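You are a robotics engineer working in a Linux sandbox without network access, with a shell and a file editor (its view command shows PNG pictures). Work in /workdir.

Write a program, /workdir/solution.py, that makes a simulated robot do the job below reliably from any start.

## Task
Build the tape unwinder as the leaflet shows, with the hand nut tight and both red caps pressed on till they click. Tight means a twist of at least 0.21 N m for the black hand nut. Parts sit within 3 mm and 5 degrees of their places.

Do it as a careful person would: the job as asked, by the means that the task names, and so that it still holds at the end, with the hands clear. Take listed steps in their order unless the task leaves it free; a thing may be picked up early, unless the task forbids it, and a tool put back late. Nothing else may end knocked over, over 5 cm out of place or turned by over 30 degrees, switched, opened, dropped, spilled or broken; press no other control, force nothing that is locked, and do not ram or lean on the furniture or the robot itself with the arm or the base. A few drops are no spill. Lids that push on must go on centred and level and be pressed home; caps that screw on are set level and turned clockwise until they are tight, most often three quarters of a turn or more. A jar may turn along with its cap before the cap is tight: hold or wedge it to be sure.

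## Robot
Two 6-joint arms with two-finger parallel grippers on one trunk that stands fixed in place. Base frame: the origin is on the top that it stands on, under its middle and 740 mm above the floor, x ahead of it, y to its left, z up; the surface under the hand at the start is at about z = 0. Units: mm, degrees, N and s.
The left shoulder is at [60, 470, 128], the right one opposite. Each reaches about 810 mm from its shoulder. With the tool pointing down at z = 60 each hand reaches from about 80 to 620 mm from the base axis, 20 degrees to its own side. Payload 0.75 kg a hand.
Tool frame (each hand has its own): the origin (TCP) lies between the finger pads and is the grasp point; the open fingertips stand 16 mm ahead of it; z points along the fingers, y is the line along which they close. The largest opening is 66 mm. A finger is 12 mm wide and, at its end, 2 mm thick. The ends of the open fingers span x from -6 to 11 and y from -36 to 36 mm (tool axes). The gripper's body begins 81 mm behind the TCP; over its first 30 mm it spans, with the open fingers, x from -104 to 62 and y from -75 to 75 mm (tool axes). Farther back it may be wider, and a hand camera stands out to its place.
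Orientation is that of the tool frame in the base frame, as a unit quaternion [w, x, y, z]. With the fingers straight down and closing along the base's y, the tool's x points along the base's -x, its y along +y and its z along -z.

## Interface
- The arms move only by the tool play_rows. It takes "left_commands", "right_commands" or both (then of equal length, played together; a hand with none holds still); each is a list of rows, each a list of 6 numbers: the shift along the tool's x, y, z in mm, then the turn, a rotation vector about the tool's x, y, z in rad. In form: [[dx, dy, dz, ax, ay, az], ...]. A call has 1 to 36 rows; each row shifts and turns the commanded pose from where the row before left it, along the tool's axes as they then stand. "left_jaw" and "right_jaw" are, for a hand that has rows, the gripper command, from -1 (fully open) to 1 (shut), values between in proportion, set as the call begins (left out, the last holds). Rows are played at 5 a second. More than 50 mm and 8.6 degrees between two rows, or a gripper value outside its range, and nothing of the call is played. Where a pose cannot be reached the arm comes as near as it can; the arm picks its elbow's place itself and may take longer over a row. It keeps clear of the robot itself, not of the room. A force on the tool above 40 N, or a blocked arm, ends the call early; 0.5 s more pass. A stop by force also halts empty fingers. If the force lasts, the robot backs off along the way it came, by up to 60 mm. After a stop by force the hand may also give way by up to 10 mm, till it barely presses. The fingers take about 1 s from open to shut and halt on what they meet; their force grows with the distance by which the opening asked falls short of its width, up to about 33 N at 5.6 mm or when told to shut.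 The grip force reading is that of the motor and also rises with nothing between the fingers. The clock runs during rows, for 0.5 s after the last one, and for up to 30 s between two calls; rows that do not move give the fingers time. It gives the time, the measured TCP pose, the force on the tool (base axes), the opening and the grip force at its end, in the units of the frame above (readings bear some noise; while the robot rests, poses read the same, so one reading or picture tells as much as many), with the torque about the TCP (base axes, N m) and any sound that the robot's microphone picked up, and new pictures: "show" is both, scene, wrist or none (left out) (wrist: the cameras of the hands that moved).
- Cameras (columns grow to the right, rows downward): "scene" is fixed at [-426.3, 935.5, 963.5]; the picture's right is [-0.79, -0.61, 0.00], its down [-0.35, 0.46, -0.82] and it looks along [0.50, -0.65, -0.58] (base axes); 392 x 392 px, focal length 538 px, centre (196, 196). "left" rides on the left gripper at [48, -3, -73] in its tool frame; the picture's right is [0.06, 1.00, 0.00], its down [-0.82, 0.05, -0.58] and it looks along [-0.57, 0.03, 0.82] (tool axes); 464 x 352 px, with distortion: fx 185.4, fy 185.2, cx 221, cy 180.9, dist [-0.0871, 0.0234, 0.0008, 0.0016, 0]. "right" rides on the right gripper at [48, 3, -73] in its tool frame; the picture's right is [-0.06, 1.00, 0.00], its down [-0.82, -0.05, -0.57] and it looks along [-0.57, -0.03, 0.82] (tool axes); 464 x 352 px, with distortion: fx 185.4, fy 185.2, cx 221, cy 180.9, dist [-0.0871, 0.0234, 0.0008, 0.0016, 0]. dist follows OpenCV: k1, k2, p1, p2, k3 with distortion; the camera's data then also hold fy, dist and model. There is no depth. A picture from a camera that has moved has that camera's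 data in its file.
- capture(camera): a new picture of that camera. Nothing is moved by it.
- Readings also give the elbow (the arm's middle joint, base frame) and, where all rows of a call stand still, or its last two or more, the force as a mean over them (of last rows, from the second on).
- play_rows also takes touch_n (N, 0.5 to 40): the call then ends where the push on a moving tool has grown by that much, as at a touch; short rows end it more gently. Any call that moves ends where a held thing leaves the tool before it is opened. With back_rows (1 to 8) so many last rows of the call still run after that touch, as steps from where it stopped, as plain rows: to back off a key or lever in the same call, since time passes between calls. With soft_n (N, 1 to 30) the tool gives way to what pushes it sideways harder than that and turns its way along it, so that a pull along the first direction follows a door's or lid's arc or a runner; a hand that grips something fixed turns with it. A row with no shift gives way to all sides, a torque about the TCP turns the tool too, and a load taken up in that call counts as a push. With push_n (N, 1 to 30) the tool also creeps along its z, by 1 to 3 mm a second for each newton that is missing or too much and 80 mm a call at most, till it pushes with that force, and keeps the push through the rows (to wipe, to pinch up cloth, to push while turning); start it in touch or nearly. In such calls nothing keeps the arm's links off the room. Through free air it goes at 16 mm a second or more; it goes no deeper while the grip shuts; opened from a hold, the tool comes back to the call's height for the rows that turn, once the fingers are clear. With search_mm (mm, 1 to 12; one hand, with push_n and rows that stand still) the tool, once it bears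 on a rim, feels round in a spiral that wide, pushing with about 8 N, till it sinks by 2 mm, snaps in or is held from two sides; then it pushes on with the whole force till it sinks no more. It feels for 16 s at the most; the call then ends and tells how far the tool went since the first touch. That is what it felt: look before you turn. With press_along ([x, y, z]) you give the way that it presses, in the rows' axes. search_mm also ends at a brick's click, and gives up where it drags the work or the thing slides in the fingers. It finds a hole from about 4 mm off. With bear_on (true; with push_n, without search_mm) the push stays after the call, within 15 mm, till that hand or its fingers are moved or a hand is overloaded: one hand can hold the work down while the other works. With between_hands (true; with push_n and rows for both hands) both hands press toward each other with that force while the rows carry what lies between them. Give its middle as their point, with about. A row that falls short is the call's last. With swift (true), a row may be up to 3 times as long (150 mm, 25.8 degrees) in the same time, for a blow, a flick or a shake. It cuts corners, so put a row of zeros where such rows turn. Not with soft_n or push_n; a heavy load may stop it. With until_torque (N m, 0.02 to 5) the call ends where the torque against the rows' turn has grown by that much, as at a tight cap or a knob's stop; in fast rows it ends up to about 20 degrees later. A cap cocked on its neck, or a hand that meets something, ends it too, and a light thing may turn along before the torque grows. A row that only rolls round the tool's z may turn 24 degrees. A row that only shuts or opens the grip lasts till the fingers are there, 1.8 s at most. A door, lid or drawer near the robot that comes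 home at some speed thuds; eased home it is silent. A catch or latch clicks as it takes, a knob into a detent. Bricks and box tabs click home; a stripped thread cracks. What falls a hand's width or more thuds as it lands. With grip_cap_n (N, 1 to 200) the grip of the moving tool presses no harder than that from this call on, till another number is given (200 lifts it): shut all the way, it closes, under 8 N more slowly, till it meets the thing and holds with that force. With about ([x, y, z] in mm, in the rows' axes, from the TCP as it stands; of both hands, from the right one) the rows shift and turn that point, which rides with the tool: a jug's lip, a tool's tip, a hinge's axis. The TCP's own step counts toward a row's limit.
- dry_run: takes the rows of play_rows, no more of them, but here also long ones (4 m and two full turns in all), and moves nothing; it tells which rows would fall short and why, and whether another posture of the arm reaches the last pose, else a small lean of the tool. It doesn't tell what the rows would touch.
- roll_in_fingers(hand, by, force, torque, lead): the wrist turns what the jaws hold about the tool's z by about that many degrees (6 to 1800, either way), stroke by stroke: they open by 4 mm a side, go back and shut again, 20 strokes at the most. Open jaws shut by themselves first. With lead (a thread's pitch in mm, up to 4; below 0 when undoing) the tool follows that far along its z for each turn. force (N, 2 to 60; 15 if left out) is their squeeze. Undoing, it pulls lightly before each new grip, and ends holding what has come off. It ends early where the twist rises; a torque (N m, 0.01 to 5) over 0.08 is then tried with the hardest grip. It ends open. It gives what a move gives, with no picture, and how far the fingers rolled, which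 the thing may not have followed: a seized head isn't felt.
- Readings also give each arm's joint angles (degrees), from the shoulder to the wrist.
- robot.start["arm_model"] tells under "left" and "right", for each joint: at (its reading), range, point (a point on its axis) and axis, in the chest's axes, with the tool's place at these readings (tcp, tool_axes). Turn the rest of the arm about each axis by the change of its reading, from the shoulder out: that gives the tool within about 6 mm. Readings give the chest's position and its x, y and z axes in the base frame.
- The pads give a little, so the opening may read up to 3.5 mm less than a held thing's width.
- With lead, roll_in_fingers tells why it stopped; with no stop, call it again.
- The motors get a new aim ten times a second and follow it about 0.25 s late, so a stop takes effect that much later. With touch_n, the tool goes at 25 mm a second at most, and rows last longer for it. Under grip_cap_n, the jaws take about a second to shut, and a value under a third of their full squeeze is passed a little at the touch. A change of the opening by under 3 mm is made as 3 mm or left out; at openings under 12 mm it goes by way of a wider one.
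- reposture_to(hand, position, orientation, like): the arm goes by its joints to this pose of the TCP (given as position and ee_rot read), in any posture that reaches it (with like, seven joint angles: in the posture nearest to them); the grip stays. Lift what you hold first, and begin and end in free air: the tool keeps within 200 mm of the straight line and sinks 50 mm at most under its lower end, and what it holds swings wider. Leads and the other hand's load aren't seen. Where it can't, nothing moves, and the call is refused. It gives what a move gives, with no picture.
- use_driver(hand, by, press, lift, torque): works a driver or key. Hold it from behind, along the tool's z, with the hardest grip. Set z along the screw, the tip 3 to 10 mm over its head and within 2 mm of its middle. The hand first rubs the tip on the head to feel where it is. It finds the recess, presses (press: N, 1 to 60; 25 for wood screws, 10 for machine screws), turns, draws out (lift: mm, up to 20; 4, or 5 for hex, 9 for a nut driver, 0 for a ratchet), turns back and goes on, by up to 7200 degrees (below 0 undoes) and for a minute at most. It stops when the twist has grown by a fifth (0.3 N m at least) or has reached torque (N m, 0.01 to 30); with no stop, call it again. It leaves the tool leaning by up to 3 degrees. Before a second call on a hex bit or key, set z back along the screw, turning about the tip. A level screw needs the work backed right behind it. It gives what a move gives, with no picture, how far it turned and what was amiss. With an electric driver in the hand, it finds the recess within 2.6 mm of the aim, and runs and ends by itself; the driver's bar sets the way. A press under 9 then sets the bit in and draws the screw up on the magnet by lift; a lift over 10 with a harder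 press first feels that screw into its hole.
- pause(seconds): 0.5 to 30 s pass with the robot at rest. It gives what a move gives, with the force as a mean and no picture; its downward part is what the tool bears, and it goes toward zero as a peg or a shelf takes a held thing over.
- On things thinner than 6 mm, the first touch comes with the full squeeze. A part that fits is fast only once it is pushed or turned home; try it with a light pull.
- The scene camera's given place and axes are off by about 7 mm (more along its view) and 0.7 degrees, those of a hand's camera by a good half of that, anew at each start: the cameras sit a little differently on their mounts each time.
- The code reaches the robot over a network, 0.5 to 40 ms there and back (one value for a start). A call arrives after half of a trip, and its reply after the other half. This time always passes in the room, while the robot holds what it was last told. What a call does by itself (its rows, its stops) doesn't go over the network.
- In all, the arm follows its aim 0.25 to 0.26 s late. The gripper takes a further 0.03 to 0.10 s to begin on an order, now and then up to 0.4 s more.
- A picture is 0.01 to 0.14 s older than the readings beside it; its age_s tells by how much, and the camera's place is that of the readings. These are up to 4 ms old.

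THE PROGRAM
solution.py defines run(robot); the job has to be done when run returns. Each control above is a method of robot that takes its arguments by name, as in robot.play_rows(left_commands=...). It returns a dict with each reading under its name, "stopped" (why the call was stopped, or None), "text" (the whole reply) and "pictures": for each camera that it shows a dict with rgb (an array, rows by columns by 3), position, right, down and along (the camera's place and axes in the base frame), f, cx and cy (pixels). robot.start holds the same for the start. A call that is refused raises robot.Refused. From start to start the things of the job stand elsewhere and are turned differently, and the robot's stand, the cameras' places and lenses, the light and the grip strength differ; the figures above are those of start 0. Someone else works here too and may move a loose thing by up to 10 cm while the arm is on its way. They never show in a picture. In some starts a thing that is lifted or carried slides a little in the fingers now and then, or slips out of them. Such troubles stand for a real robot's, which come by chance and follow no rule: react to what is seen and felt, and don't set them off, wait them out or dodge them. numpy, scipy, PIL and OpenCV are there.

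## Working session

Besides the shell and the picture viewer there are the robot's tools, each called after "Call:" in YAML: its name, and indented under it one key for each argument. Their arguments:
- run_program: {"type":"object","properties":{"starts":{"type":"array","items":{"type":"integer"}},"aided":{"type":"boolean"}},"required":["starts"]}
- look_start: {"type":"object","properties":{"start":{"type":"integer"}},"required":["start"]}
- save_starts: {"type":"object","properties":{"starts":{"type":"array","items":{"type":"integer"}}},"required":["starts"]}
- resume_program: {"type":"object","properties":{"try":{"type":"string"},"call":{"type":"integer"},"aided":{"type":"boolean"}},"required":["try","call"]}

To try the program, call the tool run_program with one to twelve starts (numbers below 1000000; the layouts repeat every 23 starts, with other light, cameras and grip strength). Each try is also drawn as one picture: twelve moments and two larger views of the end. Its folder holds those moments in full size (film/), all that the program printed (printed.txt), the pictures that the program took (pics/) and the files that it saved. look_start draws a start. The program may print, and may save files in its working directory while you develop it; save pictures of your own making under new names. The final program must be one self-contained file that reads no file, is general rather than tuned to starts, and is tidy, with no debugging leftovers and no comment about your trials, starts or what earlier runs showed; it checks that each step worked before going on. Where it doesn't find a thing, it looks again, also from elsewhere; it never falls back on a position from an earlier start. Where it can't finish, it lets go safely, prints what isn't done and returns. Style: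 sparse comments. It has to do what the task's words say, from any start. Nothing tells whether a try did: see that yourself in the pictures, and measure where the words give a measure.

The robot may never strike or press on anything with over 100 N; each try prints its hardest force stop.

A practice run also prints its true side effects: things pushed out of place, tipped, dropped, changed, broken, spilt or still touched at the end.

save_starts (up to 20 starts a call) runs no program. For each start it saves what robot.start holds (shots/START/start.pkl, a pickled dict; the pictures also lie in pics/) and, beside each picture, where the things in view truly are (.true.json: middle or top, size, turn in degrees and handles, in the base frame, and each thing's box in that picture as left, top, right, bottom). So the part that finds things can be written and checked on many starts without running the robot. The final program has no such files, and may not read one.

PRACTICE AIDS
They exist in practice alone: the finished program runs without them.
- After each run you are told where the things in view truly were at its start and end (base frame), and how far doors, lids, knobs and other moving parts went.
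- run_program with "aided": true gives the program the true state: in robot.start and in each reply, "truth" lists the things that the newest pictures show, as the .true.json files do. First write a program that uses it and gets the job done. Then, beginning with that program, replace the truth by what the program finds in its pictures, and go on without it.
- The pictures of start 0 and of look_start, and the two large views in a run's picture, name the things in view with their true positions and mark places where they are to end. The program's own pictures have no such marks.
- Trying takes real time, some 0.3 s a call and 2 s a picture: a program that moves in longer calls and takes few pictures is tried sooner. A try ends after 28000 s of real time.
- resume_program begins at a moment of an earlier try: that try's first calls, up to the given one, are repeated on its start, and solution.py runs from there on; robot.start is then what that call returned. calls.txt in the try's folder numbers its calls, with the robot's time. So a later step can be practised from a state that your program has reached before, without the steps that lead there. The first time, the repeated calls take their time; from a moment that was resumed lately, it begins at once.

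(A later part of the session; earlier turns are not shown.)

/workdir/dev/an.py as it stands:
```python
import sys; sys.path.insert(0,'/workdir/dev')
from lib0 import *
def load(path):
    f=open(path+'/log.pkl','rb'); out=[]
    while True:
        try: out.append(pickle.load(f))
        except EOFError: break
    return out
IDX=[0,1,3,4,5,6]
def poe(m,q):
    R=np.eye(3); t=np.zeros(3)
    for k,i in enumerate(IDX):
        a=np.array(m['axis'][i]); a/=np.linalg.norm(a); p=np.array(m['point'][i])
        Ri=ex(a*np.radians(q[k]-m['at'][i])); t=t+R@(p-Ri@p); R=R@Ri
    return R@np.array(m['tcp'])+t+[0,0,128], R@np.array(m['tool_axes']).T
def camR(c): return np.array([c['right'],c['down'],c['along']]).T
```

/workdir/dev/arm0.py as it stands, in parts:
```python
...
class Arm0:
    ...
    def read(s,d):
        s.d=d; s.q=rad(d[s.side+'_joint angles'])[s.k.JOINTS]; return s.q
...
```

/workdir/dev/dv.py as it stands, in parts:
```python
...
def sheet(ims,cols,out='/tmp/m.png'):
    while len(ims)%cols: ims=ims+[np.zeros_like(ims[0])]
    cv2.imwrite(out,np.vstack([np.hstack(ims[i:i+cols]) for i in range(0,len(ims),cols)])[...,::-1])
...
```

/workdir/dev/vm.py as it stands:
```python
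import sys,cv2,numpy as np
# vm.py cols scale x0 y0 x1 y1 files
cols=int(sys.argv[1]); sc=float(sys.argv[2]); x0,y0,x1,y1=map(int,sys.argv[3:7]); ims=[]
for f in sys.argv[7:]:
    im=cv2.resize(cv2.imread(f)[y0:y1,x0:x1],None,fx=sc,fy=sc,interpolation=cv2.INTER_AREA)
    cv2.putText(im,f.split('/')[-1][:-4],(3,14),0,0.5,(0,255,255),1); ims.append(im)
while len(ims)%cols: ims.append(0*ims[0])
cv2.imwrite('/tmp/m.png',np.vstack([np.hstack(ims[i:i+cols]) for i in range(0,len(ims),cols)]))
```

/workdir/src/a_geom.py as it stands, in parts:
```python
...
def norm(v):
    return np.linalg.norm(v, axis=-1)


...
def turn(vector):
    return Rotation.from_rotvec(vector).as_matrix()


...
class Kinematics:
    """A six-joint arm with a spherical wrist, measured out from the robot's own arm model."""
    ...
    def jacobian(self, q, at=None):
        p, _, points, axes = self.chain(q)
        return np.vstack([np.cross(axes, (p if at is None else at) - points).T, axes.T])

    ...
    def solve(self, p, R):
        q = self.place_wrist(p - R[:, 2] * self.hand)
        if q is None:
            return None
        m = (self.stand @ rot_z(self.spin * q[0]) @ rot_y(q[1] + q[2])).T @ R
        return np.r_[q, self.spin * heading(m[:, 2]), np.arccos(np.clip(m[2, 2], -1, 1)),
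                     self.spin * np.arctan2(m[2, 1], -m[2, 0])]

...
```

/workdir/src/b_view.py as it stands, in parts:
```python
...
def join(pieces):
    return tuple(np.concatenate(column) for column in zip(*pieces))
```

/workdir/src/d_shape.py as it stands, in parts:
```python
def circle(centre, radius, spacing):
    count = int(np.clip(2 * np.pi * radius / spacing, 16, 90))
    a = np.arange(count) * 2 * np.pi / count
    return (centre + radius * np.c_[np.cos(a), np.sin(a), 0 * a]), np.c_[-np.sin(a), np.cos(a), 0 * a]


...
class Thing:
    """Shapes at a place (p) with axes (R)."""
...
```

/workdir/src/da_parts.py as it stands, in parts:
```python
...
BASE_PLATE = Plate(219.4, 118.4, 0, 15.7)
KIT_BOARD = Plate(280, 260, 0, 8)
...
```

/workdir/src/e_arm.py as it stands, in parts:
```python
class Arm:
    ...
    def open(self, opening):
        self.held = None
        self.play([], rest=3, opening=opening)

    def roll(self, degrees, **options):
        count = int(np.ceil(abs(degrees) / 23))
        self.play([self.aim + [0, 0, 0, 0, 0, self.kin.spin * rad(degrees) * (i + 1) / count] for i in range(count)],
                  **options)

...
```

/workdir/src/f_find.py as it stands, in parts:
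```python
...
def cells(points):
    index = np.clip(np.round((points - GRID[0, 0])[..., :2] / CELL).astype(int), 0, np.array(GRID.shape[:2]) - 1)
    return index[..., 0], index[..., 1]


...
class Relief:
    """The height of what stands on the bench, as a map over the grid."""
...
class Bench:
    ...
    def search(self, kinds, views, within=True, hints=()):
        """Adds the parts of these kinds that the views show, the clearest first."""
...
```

```bash
cd /workdir && cat > dev/t_stiff.py <<'E'
exec(open('/workdir/dev/dv.py').read())
def series(run,side):
    L=load(run); s=L[0][2]; kin=Kinematics(s,side)
    def pose(d): return np.array(d[side+'_position']),Rotation.from_quat(np.roll(d[side+'_ee_rot'],-1)).as_matrix()
    p,R=pose(s); out=[]
    for i,(n,k,d) in enumerate(L[1:],1):
        if side+'_commands' not in k: continue
        if d['stopped'] or 'push_n' in k: break
        for row in k[side+'_commands']:
            p=p+R@row[:3]; R=R@turn(row[3:])
        qc=kin.solve(p,R); qm=kin.solve(*pose(d))
        if qc is None or qm is None: continue
        F=np.array(d.get(side+'_mean force',d[side+'_wrist_force'])); M=np.array(d[side+'_moment'])
        tau=kin.jacobian(qm).T@np.r_[F/1000,M]
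        out.append(np.r_[i,np.degrees(qc-qm),tau,np.degrees(qm),d[side+'_grip_width']])
    return np.array(out)
if __name__=='__main__':
  for run in sorted(glob.glob('/workdir/runs/018_*'))[:8]:
    for side in ('left','right'):
        a=series(run,side); a=a[a[:,0]>=0]
        txt=''
        for j in range(6):
            A=np.c_[a[:,7+j],np.ones(len(a))]; c=np.linalg.lstsq(A,a[:,1+j],rcond=None)[0]; r=a[:,1+j]-A@c
            txt+=' | %.2f %+.2f sd %.2f/%.2f'%(c[0],c[1],r.std(),a[:,1+j].std())
        print(run[-7:],side[0],len(a),txt)
E
python3 dev/t_stiff.py
```

```text
start49 l 225  | 0.06 -0.30 sd 0.27/0.27 | -0.07 +0.10 sd 0.50/0.51 | -0.19 -0.66 sd 0.58/0.70 | -0.50 +0.81 sd 0.44/0.45 | -0.01 +0.15 sd 0.36/0.36 | -1.60 -0.24 sd 0.39/0.39
start49 r 106  | -0.26 +0.16 sd 0.22/0.23 | 0.08 -0.63 sd 0.75/0.76 | -0.09 -0.11 sd 0.54/0.59 | -0.21 +0.28 sd 0.35/0.35 | 0.02 +0.08 sd 0.48/0.48 | -0.71 +0.09 sd 0.26/0.26
start73 l 235  | -0.18 -0.36 sd 0.48/0.48 | 0.14 -0.25 sd 0.84/0.86 | -0.16 -1.76 sd 1.17/1.24 | -1.07 +0.64 sd 0.43/0.45 | 0.05 +1.33 sd 0.85/0.86 | -3.27 -0.41 sd 0.52/0.52
start73 r 139  | -0.10 -0.06 sd 0.15/0.16 | -0.14 -0.29 sd 0.42/0.45 | -0.09 +0.17 sd 0.42/0.45 | -2.26 +0.52 sd 0.43/0.49 | -0.04 -0.16 sd 0.30/0.30 | 1.70 -0.15 sd 0.38/0.39
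start75 l 196  | -0.24 -0.12 sd 0.22/0.22 | -0.19 -0.04 sd 0.37/0.45 | -0.17 +0.12 sd 0.41/0.51 | -0.45 -0.04 sd 0.48/0.48 | -0.00 +0.07 sd 0.33/0.33 | -2.52 -0.10 sd 0.40/0.41
start75 r 46  | -0.41 -0.05 sd 0.18/0.21 | -0.04 -0.22 sd 0.83/0.83 | -0.15 -0.04 sd 0.30/0.50 | -0.36 +0.08 sd 0.38/0.38 | 0.09 -0.32 sd 0.39/0.43 | 0.35 -0.00 sd 0.32/0.32
start78 l 250  | -0.03 -0.30 sd 0.40/0.40 | -0.22 +0.31 sd 0.49/0.57 | -0.19 -0.03 sd 0.53/0.62 | -0.85 +0.08 sd 0.55/0.55 | 0.09 -0.24 sd 0.61/0.61 | -2.72 -0.10 sd 0.54/0.55
start78 r 61  | -0.38 -0.06 sd 0.24/0.25 | -0.01 -0.63 sd 0.80/0.80 | -0.25 +0.66 sd 0.95/1.09 | 0.14 +0.06 sd 0.42/0.42 | 0.14 -0.66 sd 0.71/0.73 | -3.92 -0.10 sd 0.35/0.36
start79 l 256  | -0.04 +0.07 sd 0.24/0.24 | -0.22 -0.12 sd 0.44/0.49 | -0.18 +0.09 sd 0.39/0.47 | -0.72 +0.92 sd 0.48/0.49 | 0.05 -0.47 sd 0.45/0.45 | -1.18 -0.40 sd 0.38/0.38
start79 r 239  | -0.22 -0.18 sd 0.19/0.19 | -0.16 -0.79 sd 0.64/0.67 | -0.10 +0.18 sd 0.58/0.61 | -0.47 +0.80 sd 0.47/0.47 | 0.03 -0.03 sd 0.38/0.38 | -0.78 -0.04 sd 0.34/0.34
start81 l 230  | -0.26 -0.11 sd 0.22/0.23 | -0.25 +0.17 sd 0.41/0.50 | -0.19 +0.01 sd 0.36/0.45 | -0.61 -0.33 sd 0.46/0.46 | 0.01 -0.10 sd 0.31/0.31 | -1.66 +0.29 sd 0.38/0.39
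start81 r 194  | -0.09 +0.03 sd 0.20/0.20 | -0.29 -0.11 sd 0.71/0.82 | -0.14 +0.38 sd 0.49/0.55 | 0.04 +0.32 sd 0.61/0.61 | 0.06 -0.55 sd 0.42/0.43 | 2.66 -0.28 sd 0.49/0.50
start83 l 226  | -0.31 +0.52 sd 0.32/0.33 | -0.28 -0.18 sd 0.68/0.73 | -0.16 -0.29 sd 0.38/0.45 | -1.08 -0.68 sd 0.51/0.52 | -0.05 +0.62 sd 0.43/0.43 | -1.73 +0.60 sd 0.46/0.47
start83 r 192  | -0.12 -0.24 sd 0.29/0.29 | -0.02 +0.03 sd 0.97/0.97 | -0.18 +0.73 sd 0.88/0.96 | -0.76 +0.15 sd 0.39/0.40 | 0.05 -0.96 sd 0.65/0.65 | -1.21 -0.36 sd 0.52/0.52
start84 l 232  | -0.32 +0.21 sd 0.24/0.24 | -0.27 +0.43 sd 0.39/0.51 | -0.15 -0.14 sd 0.37/0.44 | -0.31 -0.21 sd 0.43/0.44 | -0.03 -0.16 sd 0.36/0.37 | -1.08 +0.18 sd 0.42/0.42
start84 r 41  | -0.39 +0.09 sd 0.20/0.21 | -0.08 +0.01 sd 0.47/0.48 | -0.16 +0.10 sd 0.43/0.56 | -0.36 -0.13 sd 0.56/0.56 | -0.00 -0.13 sd 0.37/0.37 | -1.02 +0.16 sd 0.42/0.42
```

```bash
cd /workdir && python3 - <<'E'
exec(open('/workdir/dev/dv.py').read())
np.set_printoptions(precision=1,suppress=True,linewidth=200)
for run in sorted(glob.glob('/workdir/runs/01[678]_*')):
    L=load(run)
    for i,(n,k,d) in enumerate(L):
        if 'search_mm' in k:
            side='left' if 'left_commands' in k else 'right'; kin=Kinematics(L[0][2],side)
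            j=i+1
            while side+'_jaw' not in L[j][1] and 'search_mm' not in L[j][1] and j<i+5: j+=1
            if 'search_mm' in L[j][1]: continue
            print(run[-11:],i,side,(d['stopped'] or '')[-60:])
            for m in (i-1,i,j-1,j,j+1):
                e=L[m][2]; p=np.array(e[side+'_position']); R=Rotation.from_quat(np.roll(e[side+'_ee_rot'],-1)).as_matrix(); q=kin.solve(p,R)
                F=np.array(e.get(side+'_mean force',e[side+'_wrist_force'])); tau=kin.jacobian(q).T@np.r_[F/1000,e[side+'_moment']]
                print('    ',m,p,np.degrees(q),'tau',tau,e[side+'_grip_width'])
E
python3 - <<'E'
import sys; sys.path.insert(0,'/workdir/dev')
from an import load
L=load('/workdir/runs/018_start49')
print(L[275][2]['text'][:600]); print([ (k,v) for k,v in L[277][2].items() if 'tool' in k])
E
```

```text
time: 839.7
left_position: [322.2, 477.3, 259.3]
left_ee_rot: [-0.002, -0.015, 0.999, 0.033]
left_wrist_force: [-0.1, -0.4, 0.0]
left_mean force: [0.41, -0.06, 0.01]
left_moment: [-0.01, 0.0, 0.0]
left_grip_width: 65.6
left_grip_force: 0.0
left_joint angles: [1.3, -17.8, 0.0, 102.7, -3.8, 95.6, 2.6]
left_elbow: [25.0, 471.0, 431.8]
right_position: [269.7, 35.3, 124.8]
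right_ee_rot: [0.004, -0.568, 0.823, 0.024]
right_wrist_force: [-3.7, -18.6, 12.3]
right_mean force: [0.27, -2.91, 11.59]
right_moment: [0.17, -0.01, 0.01]
right_grip_width: 28.2
right_grip_force: 30.0
right_joint angles: [66.7, 
[("right joints allow a turn about the tool's z of", [170.0, -170.0]), ('the right tool went since the first touch', [0.4, 1.2, -2.0])]Traceback (most recent call last):
  File "<stdin>", line 9, in <module>
IndexError: list index out of range
```

```bash
cd /workdir && cat > dev/t_seek.py <<'E'
exec(open('/workdir/dev/dv.py').read())
np.set_printoptions(precision=1,suppress=True,linewidth=200)
for run in sorted(glob.glob('/workdir/runs/'+sys.argv[1])):
    L=load(run)
    for i,(n,k,d) in enumerate(L):
        if 'search_mm' in k:
            side='left' if 'left_commands' in k else 'right'; kin=Kinematics(L[0][2],side)
            j=i+1
            while j<len(L)-2 and side+'_jaw' not in L[j][1] and 'search_mm' not in L[j][1] and j<i+5: j+=1
            if j>=len(L)-2 or 'search_mm' in L[j][1]: continue
            print(run[-11:],i,side,(d['stopped'] or '')[-60:])
            for m in sorted({i-1,i,j-1,j,j+1}):
                e=L[m][2]; p=np.array(e[side+'_position']); R=Rotation.from_quat(np.roll(e[side+'_ee_rot'],-1)).as_matrix(); q=kin.solve(p,R)
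                F=np.array(e[side+'_wrist_force']); tau=kin.jacobian(q).T@np.r_[F/1000,e[side+'_moment']]
                print('    ',m,p,np.degrees(q),'tau',tau,e[side+'_grip_width'])
E
python3 dev/t_seek.py '018_*'
```

```text
018_start49 277 right 
     276 [269.7  35.3 124.7] [66.7 40.7 47.9  2.1 89.6 -2.5] tau [-1.7 -7.5 -1.  -0.5  3.2 -0. ] 28.2
     277 [270.   36.6 122.7] [66.9 41.1 47.5  1.5 89.6 -0.6] tau [-3.2 -6.1  0.  -1.2  3.4 -0. ] 28.2
     279 [270.1  36.6 122.6] [66.9 41.5 46.8  1.5 90.2 -0.6] tau [-3.1 -4.2  0.9 -1.1  3.2 -0. ] 28.2
     280 [261.6  41.  113. ] [68.  42.4 47.   1.3 89.7 -0.2] tau [-1.8 -2.1 -1.5 -0.9 -0.3 -0. ] 45.8
     281 [243.7  47.3 154.7] [ 69.7  44.8  34.6   2.  100.5  -0.4] tau [0.6 2.8 3.4 0.1 2.2 0. ] 45.2
018_start75 168 right d from two sides; the commanded pose is now the measured one
     167 [289.2  73.  121.5] [66.9 36.8 57.2  0.7 67.7  9.9] tau [-0.2 -7.6 -5.   0.  -0.8  0. ] 30.7
     168 [288.7  72.3  88.1] [67.  38.  61.5  0.4 62.7 10.1] tau [-0.1 -0.2  0.3 -0.   0.1  0. ] 30.7
     169 [288.7  72.3  88.1] [67.  38.  61.5  0.4 62.7 10.1] tau [ 0.1 -0.1  0.3  0.   0.2  0. ] 30.7
     170 [288.9  72.2  88.2] [67.  38.  61.5  0.2 62.7 10. ] tau [0.4 0.  0.1 0.2 0.  0.1] 47.6
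     171 [288.4  71.8 134.4] [67.  37.8 52.8  0.4 72.8 10. ] tau [-0.1  2.9  1.3 -0.1 -0.3  0. ] 47.6
018_start78 205 right d from two sides; the commanded pose is now the measured one
     204 [291.8  58.8 118.7] [65.6 36.6 57.5  2.3 71.  12.7] tau [-0.3 -9.1 -5.2  0.  -0.2  0. ] 31.0
     205 [290.7  56.4  84.3] [65.6 37.2 63.   2.4 65.1 12.8] tau [ 0.2  2.   3.  -0.   1.6 -0. ] 31.0
     206 [290.7  56.4  84.4] [65.6 37.2 63.   2.4 65.1 12.8] tau [ 0.3  1.5  2.6 -0.   1.5 -0. ] 31.0
     207 [291.7  55.7  84.4] [65.6 37.2 63.   2.  65.2 13. ] tau [ 0.1  0.7  1.3  0.1  0.8 -0. ] 47.9
     208 [290.3  56.3 138.3] [65.6 36.8 53.3  2.2 76.3 12.7] tau [-0.3  1.9  1.7 -0.2  0.5  0. ] 47.9
018_start78 364 right d from two sides; the commanded pose is now the measured one
     363 [332.  -57.2  95.1] [  37.1   42.7   70.1   55.9   94.5 -118.2] tau [ 2.8 -4.5  0.1  1.3  2.7  0. ] 20.9
     364 [337.  -57.7  67.5] [  36.8   45.1   70.9   55.5   91.9 -119.5] tau [ 0.4  0.   0.2 -0.1  0.1  0. ] 20.7
     368 [336.2 -58.8 110.8] [  36.8   41.8   68.3   55.7   96.2 -114.2] tau [-0.   2.1  1.  -0.6 -0.5 -0. ] 20.5
     369 [338.6 -58.2 109.7] [  36.3   42.2   68.8   57.2   95.8 -115.3] tau [-0.8 -0.8 -1.1  0.6 -0.4  0. ] 20.5
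     370 [335.1 -59.   98.3] [  36.6   43.4   68.9   56.6   96.  -115.1] tau [-0.4 -1.2 -0.8  0.6  0.2 -0. ] 20.5
018_start84 174 right d from two sides; the commanded pose is now the measured one
     173 [301.3 103.5 121.7] [66.5 35.1 64.1  2.7 49.2 -0.7] tau [-0.2 -6.9 -4.5 -0.1 -0.9 -0.1] 31.1
     174 [300.4 100.5  87.9] [66.5 34.7 72.3  3.3 38.7 -0.7] tau [ 0.5 -1.7 -1.4  0.1 -0.3 -0. ] 31.1
     175 [300.4 100.5  87.9] [66.5 34.7 72.3  3.3 38.7 -0.7] tau [-0.3 -1.2 -1.2 -0.1 -0.3 -0. ] 31.1
     176 [300.7 100.3  87.8] [66.5 34.7 72.3  2.9 38.8 -0.4] tau [-0.4 -0.5 -0.5  0.  -0.2  0.1] 47.9
     177 [299.7  98.8 130. ] [66.6 32.9 66.6  2.2 47.6  0.5] tau [-0.5  3.4  1.8 -0.1  0.1  0. ] 47.9
018_start87 175 right d from two sides; the commanded pose is now the measured one
     174 [262.1  85.9 112.8] [69.7 37.2 58.4  1.1 65.7  5.9] tau [-0.2 -7.5 -4.8 -0.  -0.7 -0. ] 30.8
     175 [261.6  86.2  89.4] [69.8 38.1 61.3  0.9 62.1  6.1] tau [ 0.1 -1.3 -1.   0.  -0.3  0. ] 30.8
     176 [261.6  86.2  89.4] [69.8 38.1 61.3  0.9 62.1  6.1] tau [ 0.6 -0.4 -0.3  0.2  0.   0. ] 30.8
     177 [260.3  86.8  89.5] [70.  38.  61.4  0.8 61.9  6.1] tau [ 0.3 -0.2 -0.4  0.2 -0.2  0. ] 47.8
     178 [261.   85.3 138.5] [69.8 37.7 52.2  1.1 72.6  5.8] tau [-0.1  3.   2.3 -0.1  0.7 -0. ] 47.8
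018_start87 238 right d from two sides; the commanded pose is now the measured one
     237 [262.   86.7 135.2] [69.1 37.3 53.9  3.1 70.4 -2.3] tau [ 0.4 -7.  -5.5  0.1 -1.7 -0.1] 28.1
     238 [261.8  85.  128.8] [68.9 36.2 57.1  3.5 67.5 -2.7] tau [ 0.1 -1.4 -1.   0.1 -0.2 -0. ] 28.1
     239 [261.8  85.  128.8] [68.9 36.2 57.1  3.5 67.5 -2.7] tau [-0.2 -0.6 -0.5 -0.  -0.1  0. ] 28.1
     240 [261.9  84.9 128.7] [68.9 36.2 57.2  3.6 67.4 -2.9] tau [-0.2 -0.6 -0.6  0.  -0.2  0. ] 45.1
     241 [260.9  83.3 154.6] [68.9 36.  52.6  3.4 72.7 -2.6] tau [-0.3  1.8  2.8 -0.1  1.7  0. ] 45.1
018_start87 331 right d from two sides; the commanded pose is now the measured one
     330 [253.7 -32.6  76.7] [  48.9   45.8   64.3   46.2  100.7 -136.4] tau [ 0.8  0.4  0.9 -0.3  0.5  0. ] 22.1
     331 [252.4 -32.1  71. ] [  48.9   46.4   64.7   46.8  100.3 -136.6] tau [ 0.6  0.2  0.7 -0.2  0.4  0. ] 21.9
     335 [251.5 -34.5  97.2] [  48.7   44.6   63.3   47.5  103.6 -133.2] tau [-0.5  2.3  0.7 -0.8 -0.9  0. ] 21.9
     336 [253.5 -26.9 104.5] [  50.8   45.7   56.6   42.5  105.9 -129.7] tau [ 1.4 -0.2  1.7 -0.1  1.7 -0.1] 21.9
     337 [252.1 -27.5  90. ] [  51.    47.6   56.2   42.3  106.3 -129.6] tau [-0.6 -1.4 -1.   0.5  0.  -0. ] 21.9
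018_start90 445 right 
     444 [ 291.6 -171.4   82.4] [  28.6   27.8   99.8   49.2   91.5 -136.6] tau [ 0.8 -4.5 -3.2  2.5  1.2 -0.1] 22.6
     445 [ 293.1 -173.1   79.9] [  28.2   27.3  100.8   49.2   90.2 -135.3] tau [ 0.6 -2.7  0.7  0.2  2.2 -0. ] 21.8
     449 [ 291.  -174.2   95.1] [  28.4   25.7  100.1   48.8   92.3 -132.1] tau [-0.1  1.8  0.6 -0.6 -1.1 -0. ] 21.8
     450 [ 283.7 -165.6  101.7] [  38.7   14.4  101.7   29.9   77.9 -121. ] tau [-0.3 -1.2 -1.2  0.2  0.1 -0. ] 21.8
     451 [ 283.8 -168.1   88.7] [  38.1   16.2  102.3   30.7   77.6 -121.7] tau [-0.2 -1.2 -1.2  0.3  0.   0. ] 21.6
```

```bash
cd /workdir && grep -B3 -A3 "left the tool" runs/01[0-7]_*/log.txt runs/018_start90/log.txt | cut -c1-240; grep -h "STOPPED" runs/0*/log.txt | sed 's/^ *[0-9]* *//; s/row [0-9]*/row N/' | sort | uniq -c | sort -rn | cut -c1-220; grep -rh "touch" runs/00[3-7]*/printed.txt | head -5 | cut -c1-250
```

```text
runs/016_start68/log.txt-  47   width 43.9
runs/016_start68/log.txt-  49     hold [ 1.41  0.09 25.94] [ 0.01  0.   -1.  ] moved [-0.19 -0.13  5.63] 1.1 score 0.19>0.71 [([314.0, 35.0, 136.0], 2)]
runs/016_start68/log.txt-  49     base True [0.17 0.18] -0.20 score 0.72 n 113
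runs/016_start68/log.txt:  53      STOPPED stopped in row 8 (left hand): the held thing left the tool; the commanded pose is now the measured one
runs/016_start68/log.txt-  53      TROUBLE in settle the cork ring slipped out of the fingers
runs/016_start68/log.txt-  55    base True [-0.06 -0.13] 0.01 score 0.58 n 480
runs/016_start68/log.txt-  55   inspect None [([295.0, 13.0, 22.0], 180)]
--
runs/018_start90/log.txt- 127   pick left cost 1.3 hold pitch 0 tool tilt 6 hold [  2.  -46.5  34. ] goal [301.02 -42.76  32.  ]
runs/018_start90/log.txt- 130    settle 2 miss [0.26 0.27 0.29] 0.6
runs/018_start90/log.txt- 134    lower gap -1.2: 13(-0.4,0.1)f4 5(-0.3,-0.1)f5 -1(-1.1,0.3)f4
runs/018_start90/log.txt: 136     STOPPED stopped in row 7 (left hand): the held thing left the tool; the commanded pose is now the measured one
runs/018_start90/log.txt- 136     TROUBLE in shift the film roll slipped out of the fingers
runs/018_start90/log.txt- 136    TROUBLE in locate the film roll was not found
runs/018_start90/log.txt- 157    search roll*0.75 flange*0.69
--
runs/018_start90/log.txt- 381   pick right cost 5.3 hold pitch 40 tool tilt 47 hold [-11.5    0.    27.09] goal [ 275.42 -159.45   16.  ]
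runs/018_start90/log.txt- 383    settle 1 miss [-0.96  0.14  1.31] 0.1
runs/018_start90/log.txt- 387    lower gap 0.3: 13(-0.6,0.2)f4 4(0.8,0.4)f4 0(0.6,0.5)f4
runs/018_start90/log.txt: 389     STOPPED stopped in row 6 (right hand): the held thing left the tool; the commanded pose is now the measured one
runs/018_start90/log.txt- 389     TROUBLE in shift the guide roller slipped out of the fingers
runs/018_start90/log.txt- 389    TROUBLE in locate the guide roller was not found
runs/018_start90/log.txt- 411    search 
      9 STOPPED stopped in row N (right hand): the held thing left the tool; the commanded pose is now the measured one
      9 STOPPED stopped in row N (right hand): it sank and bears again, or is held from two sides; the commanded pose is now the measured one
      2 STOPPED stopped in row N (right hand): the force on the tool passed its limit at 40 N (the readings are from after the stop); the commanded pose is now the measured one
      2 STOPPED stopped in row N (left hand): the held thing left the tool; the commanded pose is now the measured one
      1 STOPPED stopped in row N (right hand): the force on the tool passed its limit at 42 N (the readings are from after the stop); the commanded pose is now the measured one
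```

```bash
cd /workdir && python3 - <<'E'
import glob,re,numpy as np,collections
res=collections.defaultdict(list)
for r in sorted(glob.glob('/workdir/runs/01[2-8]_*')):
    try: lines=open(r+'/log.txt').read().split('\n')
    except: continue
    kind=None
    for l in lines:
        m=re.search(r'===== (.*) t=',l)
        if m: kind=m.group(1)
        m=re.search(r'search .*?\*([\d.]+).*?\[ *(-?[\d.]+) +(-?[\d.]+) +(-?[\d.]+) *\] tilt ([\d.]+) (\[\(.*\)\])',l)
        if m and l.count('*')==1:
            p=np.array([float(x) for x in m.group(2,3,4)]); T=eval(m.group(6))
            d=min(np.linalg.norm(p-np.array(t[0])) for t in T)
            res[kind].append((float(m.group(1)),d<22,float(m.group(5)),r[-7:]))
for k,v in res.items():
    print(k,'real',' '.join('%.2f%s'%(s,'t' if t>10 else '') for s,ok,t,r in sorted(v) if ok)); print('    phantom',' '.join('%.2f'%s for s,ok,t,r in sorted(v) if not ok))
E
sed -n '1,6p;58,75p' runs/018_start49/log.txt | cut -c1-250; cd runs/018_start49; python3 ../../dev/vm.py 3 0.4 0 0 1392 1056 v182_see.jpg v185_see.jpg v188_see.jpg v217_see.jpg v312_see.jpg v329_see.jpg
```

```text
cork ring real 0.62 0.62 0.62 0.64 0.65 0.66 0.66 0.66 0.68 0.69 0.70 0.70 0.70t 0.71 0.72 0.73 0.77 0.78 0.80
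    phantom 
blue flange real 0.56 0.56 0.56 0.56 0.57 0.57 0.58 0.58 0.58 0.59 0.60 0.60 0.60 0.60 0.60 0.62 0.63
    phantom 
film roll real 0.64 0.65 0.67 0.68 0.68 0.69 0.71 0.71 0.71 0.71 0.73 0.73 0.75 0.77 0.78 0.79 0.82
    phantom 
black flange real 0.60 0.62 0.62 0.65 0.65 0.65t 0.66 0.67 0.68 0.68 0.68 0.68t 0.68t 0.70 0.70 0.70 0.70 0.70 0.71
    phantom 
spacer collar real 0.51t 0.58t 0.62 0.65 0.67 0.67 0.68 0.69 0.70 0.71 0.71 0.72 0.72 0.74 0.74 0.78
    phantom 0.44 0.49 0.53 0.63
hand nut real 0.53t 0.57 0.57 0.63 0.65 0.66 0.67 0.68 0.68 0.68 0.68 0.68 0.69 0.70 0.70 0.70 0.71 0.72 0.73 0.73 0.73
    phantom 0.32 0.34 0.35 0.35 0.36 0.37 0.37 0.38 0.38 0.38 0.38 0.39 0.40 0.40 0.40 0.40 0.40 0.40 0.41 0.41 0.41 0.43 0.43 0.44 0.44 0.49 0.49 0.50
guide roller real 0.43t 0.45t 0.47t 0.48t 0.48t 0.48t 0.49t 0.50t 0.51t 0.52t 0.61 0.62 0.62 0.62 0.62 0.62t 0.63 0.63 0.64 0.64 0.64 0.65 0.65 0.67 0.67 0.68 0.68 0.69 0.69 0.70
    phantom 
red cap real 0.40t 0.43t 0.43t 0.43t 0.44t 0.44t 0.44t 0.44t 0.45t 0.45t 0.45t 0.48t 0.48t 0.54t 0.55t 0.59 0.60 0.61 0.61 0.61 0.62 0.63 0.63 0.63 0.63 0.64 0.65 0.66 0.67 0.67 0.68 0.69 0.70 0.72 0.72 0.72 0.73 0.74 0.74 0.74
    phantom 
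   0  ===== cork ring t=0 real=2 cpu=1
  34    search flange*0.70 roll*0.75 flange*0.65
  34    search ring*0.63 collar0.53 collar0.26 collar0.21 collar0.52 collar0.35 collar0.55 collar*0.60 nut*0.70 roller*0.74 roller*0.70 cap*0.58 cap*0.58
  34   survey: base [262.22  -3.44   0.  ] -100.5 boards 2; film roll [400 416  22] 0; blue flange [235 218  19] 0; black flange [ 348 -358   22] 0; guide roller [454 -70  17] 0; guide roller [ 331 -171   26] 0; hand nut [ 238 -249   19] 0; cork ring
  38    search *0.62 [238.44 428.94  11.24] tilt 0.0 [([239.0, 432.0, 14.0], 0)]
  38   pick left cost 0.5 hold pitch 0 tool tilt 0 hold [ 2.   0.  22.5] goal [269.5  35.9  16. ]
 164     settle 7 miss [-0.48  0.24  1.83] 0.3
 165     hold [ 1.28 -0.03 28.53] [ 0.01  0.   -1.  ] moved [0.02 0.03 0.04] 0.1 score 0.51>0.51 [([269.0, 35.0, 128.0], 0)]
 165     base True [0. 0.] 0.00 score 0.07 n 7
 173    lower gap 0.3: 46(-0.8,-0.1)f3 38(-0.7,0.1)f2 33(-0.6,1.3)f2 24(-0.8,1.2)f2 14(-1.0,1.4)f1 9(-0.9,1.6)f2 3(-0.6,1.4)f2 0(-1.0,1.2)f3
 178    base True [ 0.   -0.16] 0.00 score 0.49 n 545
 178   inspect (array([ 0.  , -0.83, -2.53]), 'tilt 0.3 score 0.62') [([269.0, 36.0, 70.0], 0)]
 178  ===== spacer collar t=492 real=762 cpu=67
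 182    search 0.47 0.18 0.39 *0.53 0.15 0.48 0.47 [ 521.43 -165.55   18.34] tilt 88.4 [([345.0, 149.0, 11.0], 26)]
 185    search 0.44 *0.49 0.37 0.38 0.36 [ 508.89 -116.03    7.67] tilt 50.8 [([345.0, 149.0, 11.0], 26)]
 188    search 0.40 0.47 0.41 0.49 0.44 *0.63 [ 536.61 -183.7     8.5 ] tilt 72.3 [([345.0, 149.0, 11.0], 26)]
 191    search 0.39 0.39 0.05 0.17 0.16 *0.44 0.42 0.19 [ 509.74 -125.49    7.39] tilt 47.4 [([345.0, 149.0, 11.0], 26)]
 191    TROUBLE in locate the spacer collar was not found
 213    search 
 213    search collar*0.52 collar0.32 collar0.38 collar0.47 collar0.24 collar0.33 collar0.38 nut*0.67 roller*0.73 roller*0.70 cap*0.43 cap*0.53 cap0.40 cap0.26
 213   survey: base [261.84  -2.78   0.01] -100.5 boards 2; guide roller [454 -70  18] 0; guide roller [ 331 -171   25] 0; hand nut [ 238 -249   18] 0; red cap [ 451 -351   18] 0; spacer collar [346 149  11] 29; red cap [ 255 -378   16] 0
 217    search *0.51 0.50 0.36 0.37 0.36 [346.05 148.07   9.87] tilt 29.9 [([345.0, 149.0, 11.0], 26)]
 217   pick left cost 2.7 hold pitch 15 tool tilt 15 hold [-0.33  0.   22.19] goal [269.15  36.54  82.  ]
 219    settle 1 miss [0.29 0.62 0.3 ] 0.3
```

View /tmp/m.png

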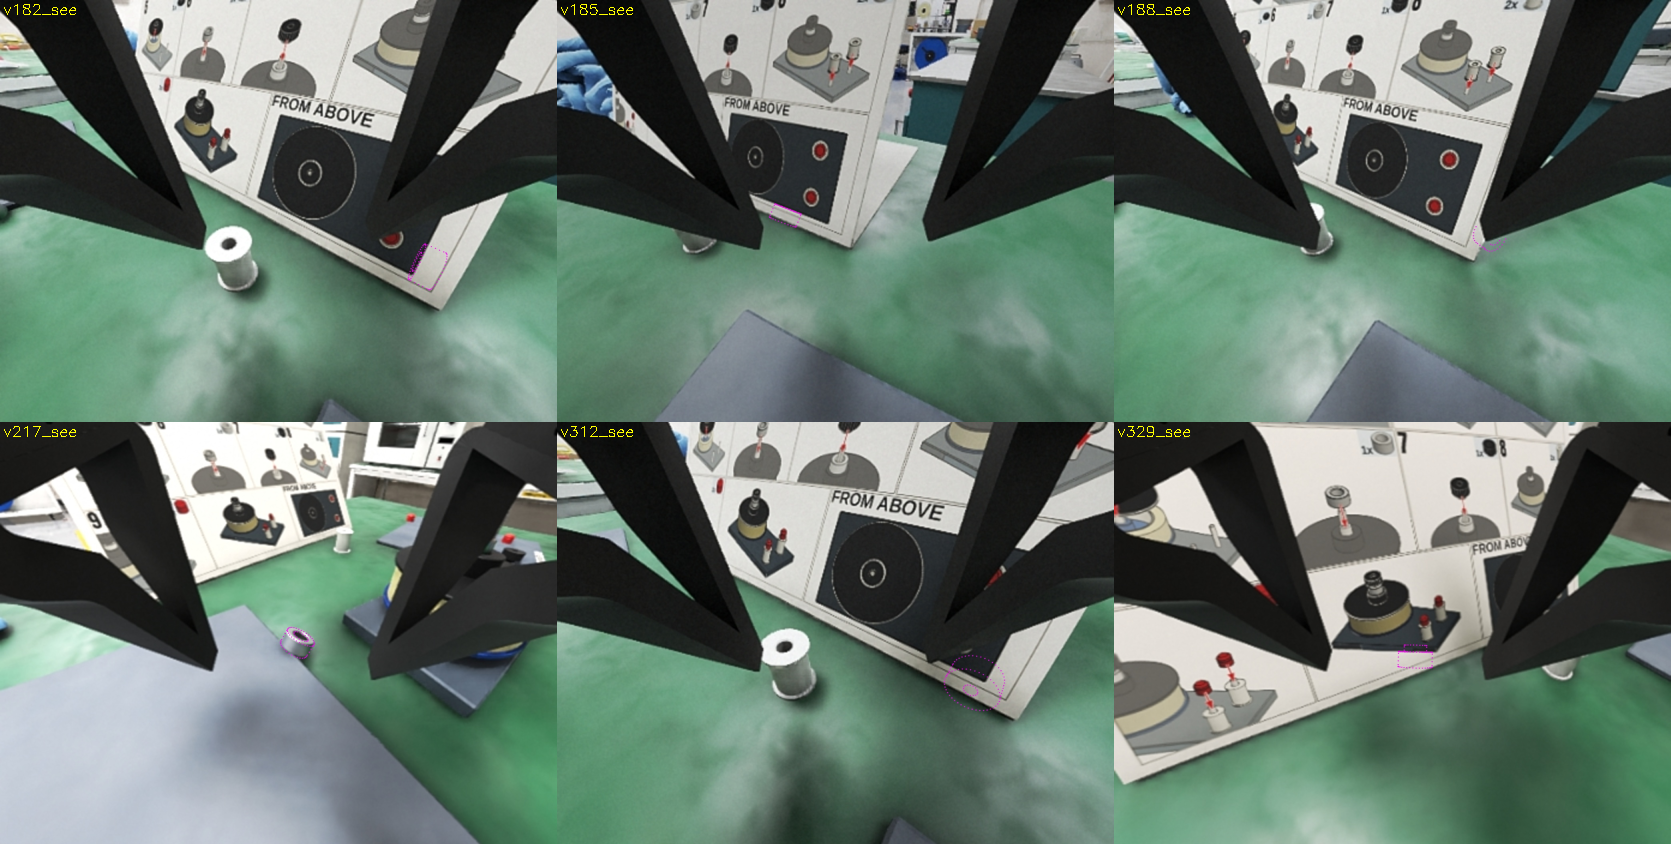

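```bash
cd /workdir && cat dev/t_find.py; cat dev/par.sh; python3 - <<'E'
exec(open('/workdir/dev/dv.py').read())
ims=[]
for r,f in (('018_start49','state071'),('018_start73','state081'),('018_start83','state075'),('018_start90','state075')):
    st=pickle.load(open(f'/workdir/runs/{r}/{f}.pkl','rb'))
    im=np.zeros(st['top'].shape+(3,),np.uint8); im[st['top']]=(0,90,0); im[st['clutter']>0]=np.clip(st['clutter'][st['clutter']>0,None]+60,0,255)
    rel=Relief([Thing([KIT_BOARD],*x) for x in st['boards']]+[Thing([BASE_PLATE],*st['base'])]).height; im[rel>0]=(80,80,160)
    for n,p,R in st['loose']:
        i,j=cells(p); cv2.circle(im,(int(j),int(i)),4,(255,255,0),1)
    if '49' in r:
        for p in ([506,-66],[521,-165],[509,-116],[536,-184],[510,-125],[513,45]):
            i,j=cells(np.array(p+[0.])); cv2.circle(im,(int(j),int(i)),2,(255,0,0),-1)
    ims.append(im[::-1,::-1])
sheet(ims,2)
E
```

```text
exec(open('/workdir/dev/dv.py').read())
NAMES={CORK:'cork brake ring',BLUE:'blue flange',ROLL:'film roll',BLACK:'black flange',SPACER:'spacer collar',NUT:'black hand nut',ROLLER:'guide roller',CAP:'post cap'}
ALL=[CORK,BLUE,ROLL,BLACK,SPACER,NUT,ROLLER,ROLLER,CAP,CAP]
_s=Bench.search
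FOUND=[]
def search(self,*a,**k):
    f=_s(self,*a,**k); FOUND.extend(f); return f
Bench.search=search
for run in mine():
    S,V,C,truth=survey(run); t0=time.time(); FOUND.clear()
    B=Bench(C); t1=time.time(); B.take_stock(ALL,V)
    b=tget(truth,'unwinder base')[0]
    print(run[-10:],'base',(B.base.p-b['centre'])[:2],round((np.degrees(heading(B.base.R[:,0]))-b['yaw']+180)%360-180,1),round(B.base.score(views_of(B.base.p,V,12)),2),'boards',np.array([(min(norm((x.p-t['centre'])[:2]) for t in truth if 'board' in t['name']),x.score(views_of(x.p,V,12))) for x in B.boards]).ravel(),'t',round(t1-t0),round(time.time()-t1))
    out=[]
    for kind in NAMES:
        o=''
        for sc,part in FOUND:
            if part.kind is not kind: continue
            t=min(tget(truth,NAMES[kind]),key=lambda t:norm(part.middle-t['centre'])); d=norm(part.middle-t['centre'])
            if part in B.loose: o+=f" {sc:.2f}"+(f'(e{d:.0f}!)' if d>12 else '')+(f"[{angle_between(part.axis,UP):.0f}/{t['tilt']}]" if abs(angle_between(part.axis,UP)-min(t['tilt'],180-t['tilt']))>4 or t['tilt']>5 else '')
        fs=[sc for sc,part in FOUND if part.kind is kind and part not in B.loose and not any(p.kind is kind and norm(p.middle-part.middle)<14 for p in B.loose)]
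        n=sum(p.kind is kind for p in B.loose)
        out.append(f"{kind.name.split()[0] if kind.name[:3] not in ('red','han','gui') else kind.name.split()[1]}{o}{' MISSING' if n<ALL.count(kind) else ''} f{max(fs+[0]):.2f}")
    print('   ',' | '.join(out))
    pickle.dump((B.top,B.clutter,B.cloud,(B.base.p,B.base.R),[(x.p,x.R) for x in B.boards],[(x.kind.name,x.p,x.R) for x in B.loose]),open(run+'/bench.pkl','wb'))
export OMP_NUM_THREADS=1 OPENBLAS_NUM_THREADS=1
python3 $1 0 6 > /tmp/a.txt 2>&1 &
python3 $1 6 12 > /tmp/b.txt 2>&1; wait; cat /tmp/a.txt /tmp/b.txt
```

View /tmp/m.png

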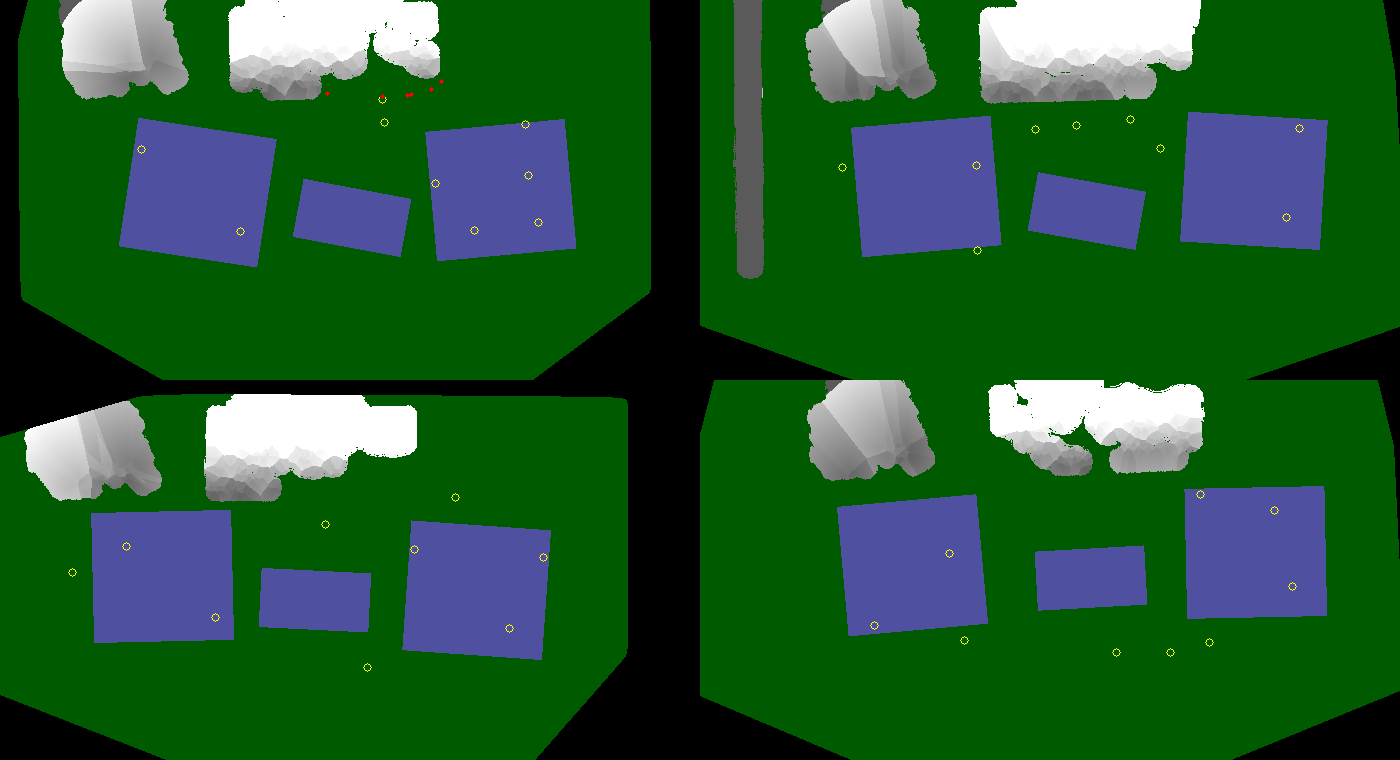

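```bash
cd /workdir && python3 - <<'E'
exec(open('/workdir/dev/dv.py').read())
ims=[]
for r in sorted(glob.glob('/workdir/runs/018_*')):
    st=pickle.load(open(sorted(glob.glob(r+'/state*.pkl'))[0],'rb')); c=st['cloud']
    L=load(r); T={t['name']:t for n,k,d in L[:36] for t in d.get('truth',[])}
    if r.endswith('49'): print({k:(v['centre'],v.get('size'),v.get('yaw')) for k,v in T.items()})
    print(r[-7:],len(c),[(k,v['centre'],v.get('size'),v.get('yaw')) for k,v in T.items() if 'leaf' in k])
    im=np.zeros((400,600,3),np.uint8)
    for p in c[c[:,2]>12]:
        cv2.circle(im,(int(300-p[1]/2),int(390-p[0]/2)),1,tuple(int(x) for x in cv2.applyColorMap(np.uint8([[min(255,p[2])]]),cv2.COLORMAP_JET)[0,0,::-1]),-1)
    ims.append(im)
sheet(ims[:9],3)
E
```

```text
{'unwinder base': ([261.0, -3.0, 55.0], [220.0, 120.0, 110.0], -101.0), 'cork brake ring': ([239.0, 432.0, 14.0], [46.0, 46.0, 12.0], 118.0), 'blue flange': ([235.0, 221.0, 22.0], [116.0, 116.0, 27.0], 143.0), 'film roll': ([401.0, 418.0, 23.0], [110.0, 110.0, 30.0], 88.0), 'black flange': ([347.0, -357.0, 21.0], [116.0, 116.0, 25.0], 109.0), 'spacer collar': ([345.0, 149.0, 11.0], [24.0, 24.0, 12.0], 104.0), 'guide roller': ([330.0, -171.0, 24.0], [26.0, 26.0, 32.0], 2.0), 'black hand nut': ([238.0, -249.0, 17.0], [29.0, 29.0, 18.0], -178.0), 'post cap': ([253.0, -378.0, 16.0], [18.0, 18.0, 16.0], -85.0), 'roller kit board': ([317.0, -302.0, 4.0], [280.0, 260.0, 8.0], -85.0), 'anti-static t-shirt': ([602.0, 473.0, 44.0], None, None), 'flange kit board': ([315.0, 304.0, 4.0], [280.0, 260.0, 8.0], -99.0), 'leaflet': ([596.0, 31.0, 133.0], [420.0, 193.0, 265.0], -89.0)}
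start49 2750 [('leaflet', [596.0, 31.0, 133.0], [420.0, 193.0, 265.0], -89.0)]
start73 3014 [('leaflet', [602.0, -78.0, 133.0], [420.0, 193.0, 265.0], -89.0)]
start75 2550 [('leaflet', [597.0, 39.0, 133.0], [420.0, 193.0, 265.0], -92.0)]
start78 3166 [('leaflet', [600.0, 30.0, 133.0], [420.0, 193.0, 265.0], -90.0)]
start79 2988 [('leaflet', [561.0, 100.0, 133.0], [420.0, 193.0, 265.0], -89.0)]
start81 2092 [('leaflet', [614.0, 97.0, 133.0], [420.0, 193.0, 265.0], -90.0)]
start83 3118 [('leaflet', [550.0, 77.0, 133.0], [420.0, 193.0, 265.0], -90.0)]
start84 3189 [('leaflet', [605.0, 115.0, 133.0], [420.0, 193.0, 265.0], -87.0)]
start85 3330 [('leaflet', [612.0, -81.0, 133.0], [420.0, 193.0, 265.0], -90.0)]
start87 2422 [('leaflet', [599.0, 70.0, 133.0], [420.0, 193.0, 265.0], -89.0)]
start89 2951 [('leaflet', [613.0, 66.0, 133.0], [420.0, 193.0, 265.0], -89.0)]
start90 2949 [('leaflet', [605.0, -100.0, 133.0], [420.0, 193.0, 265.0], -88.0)]
```

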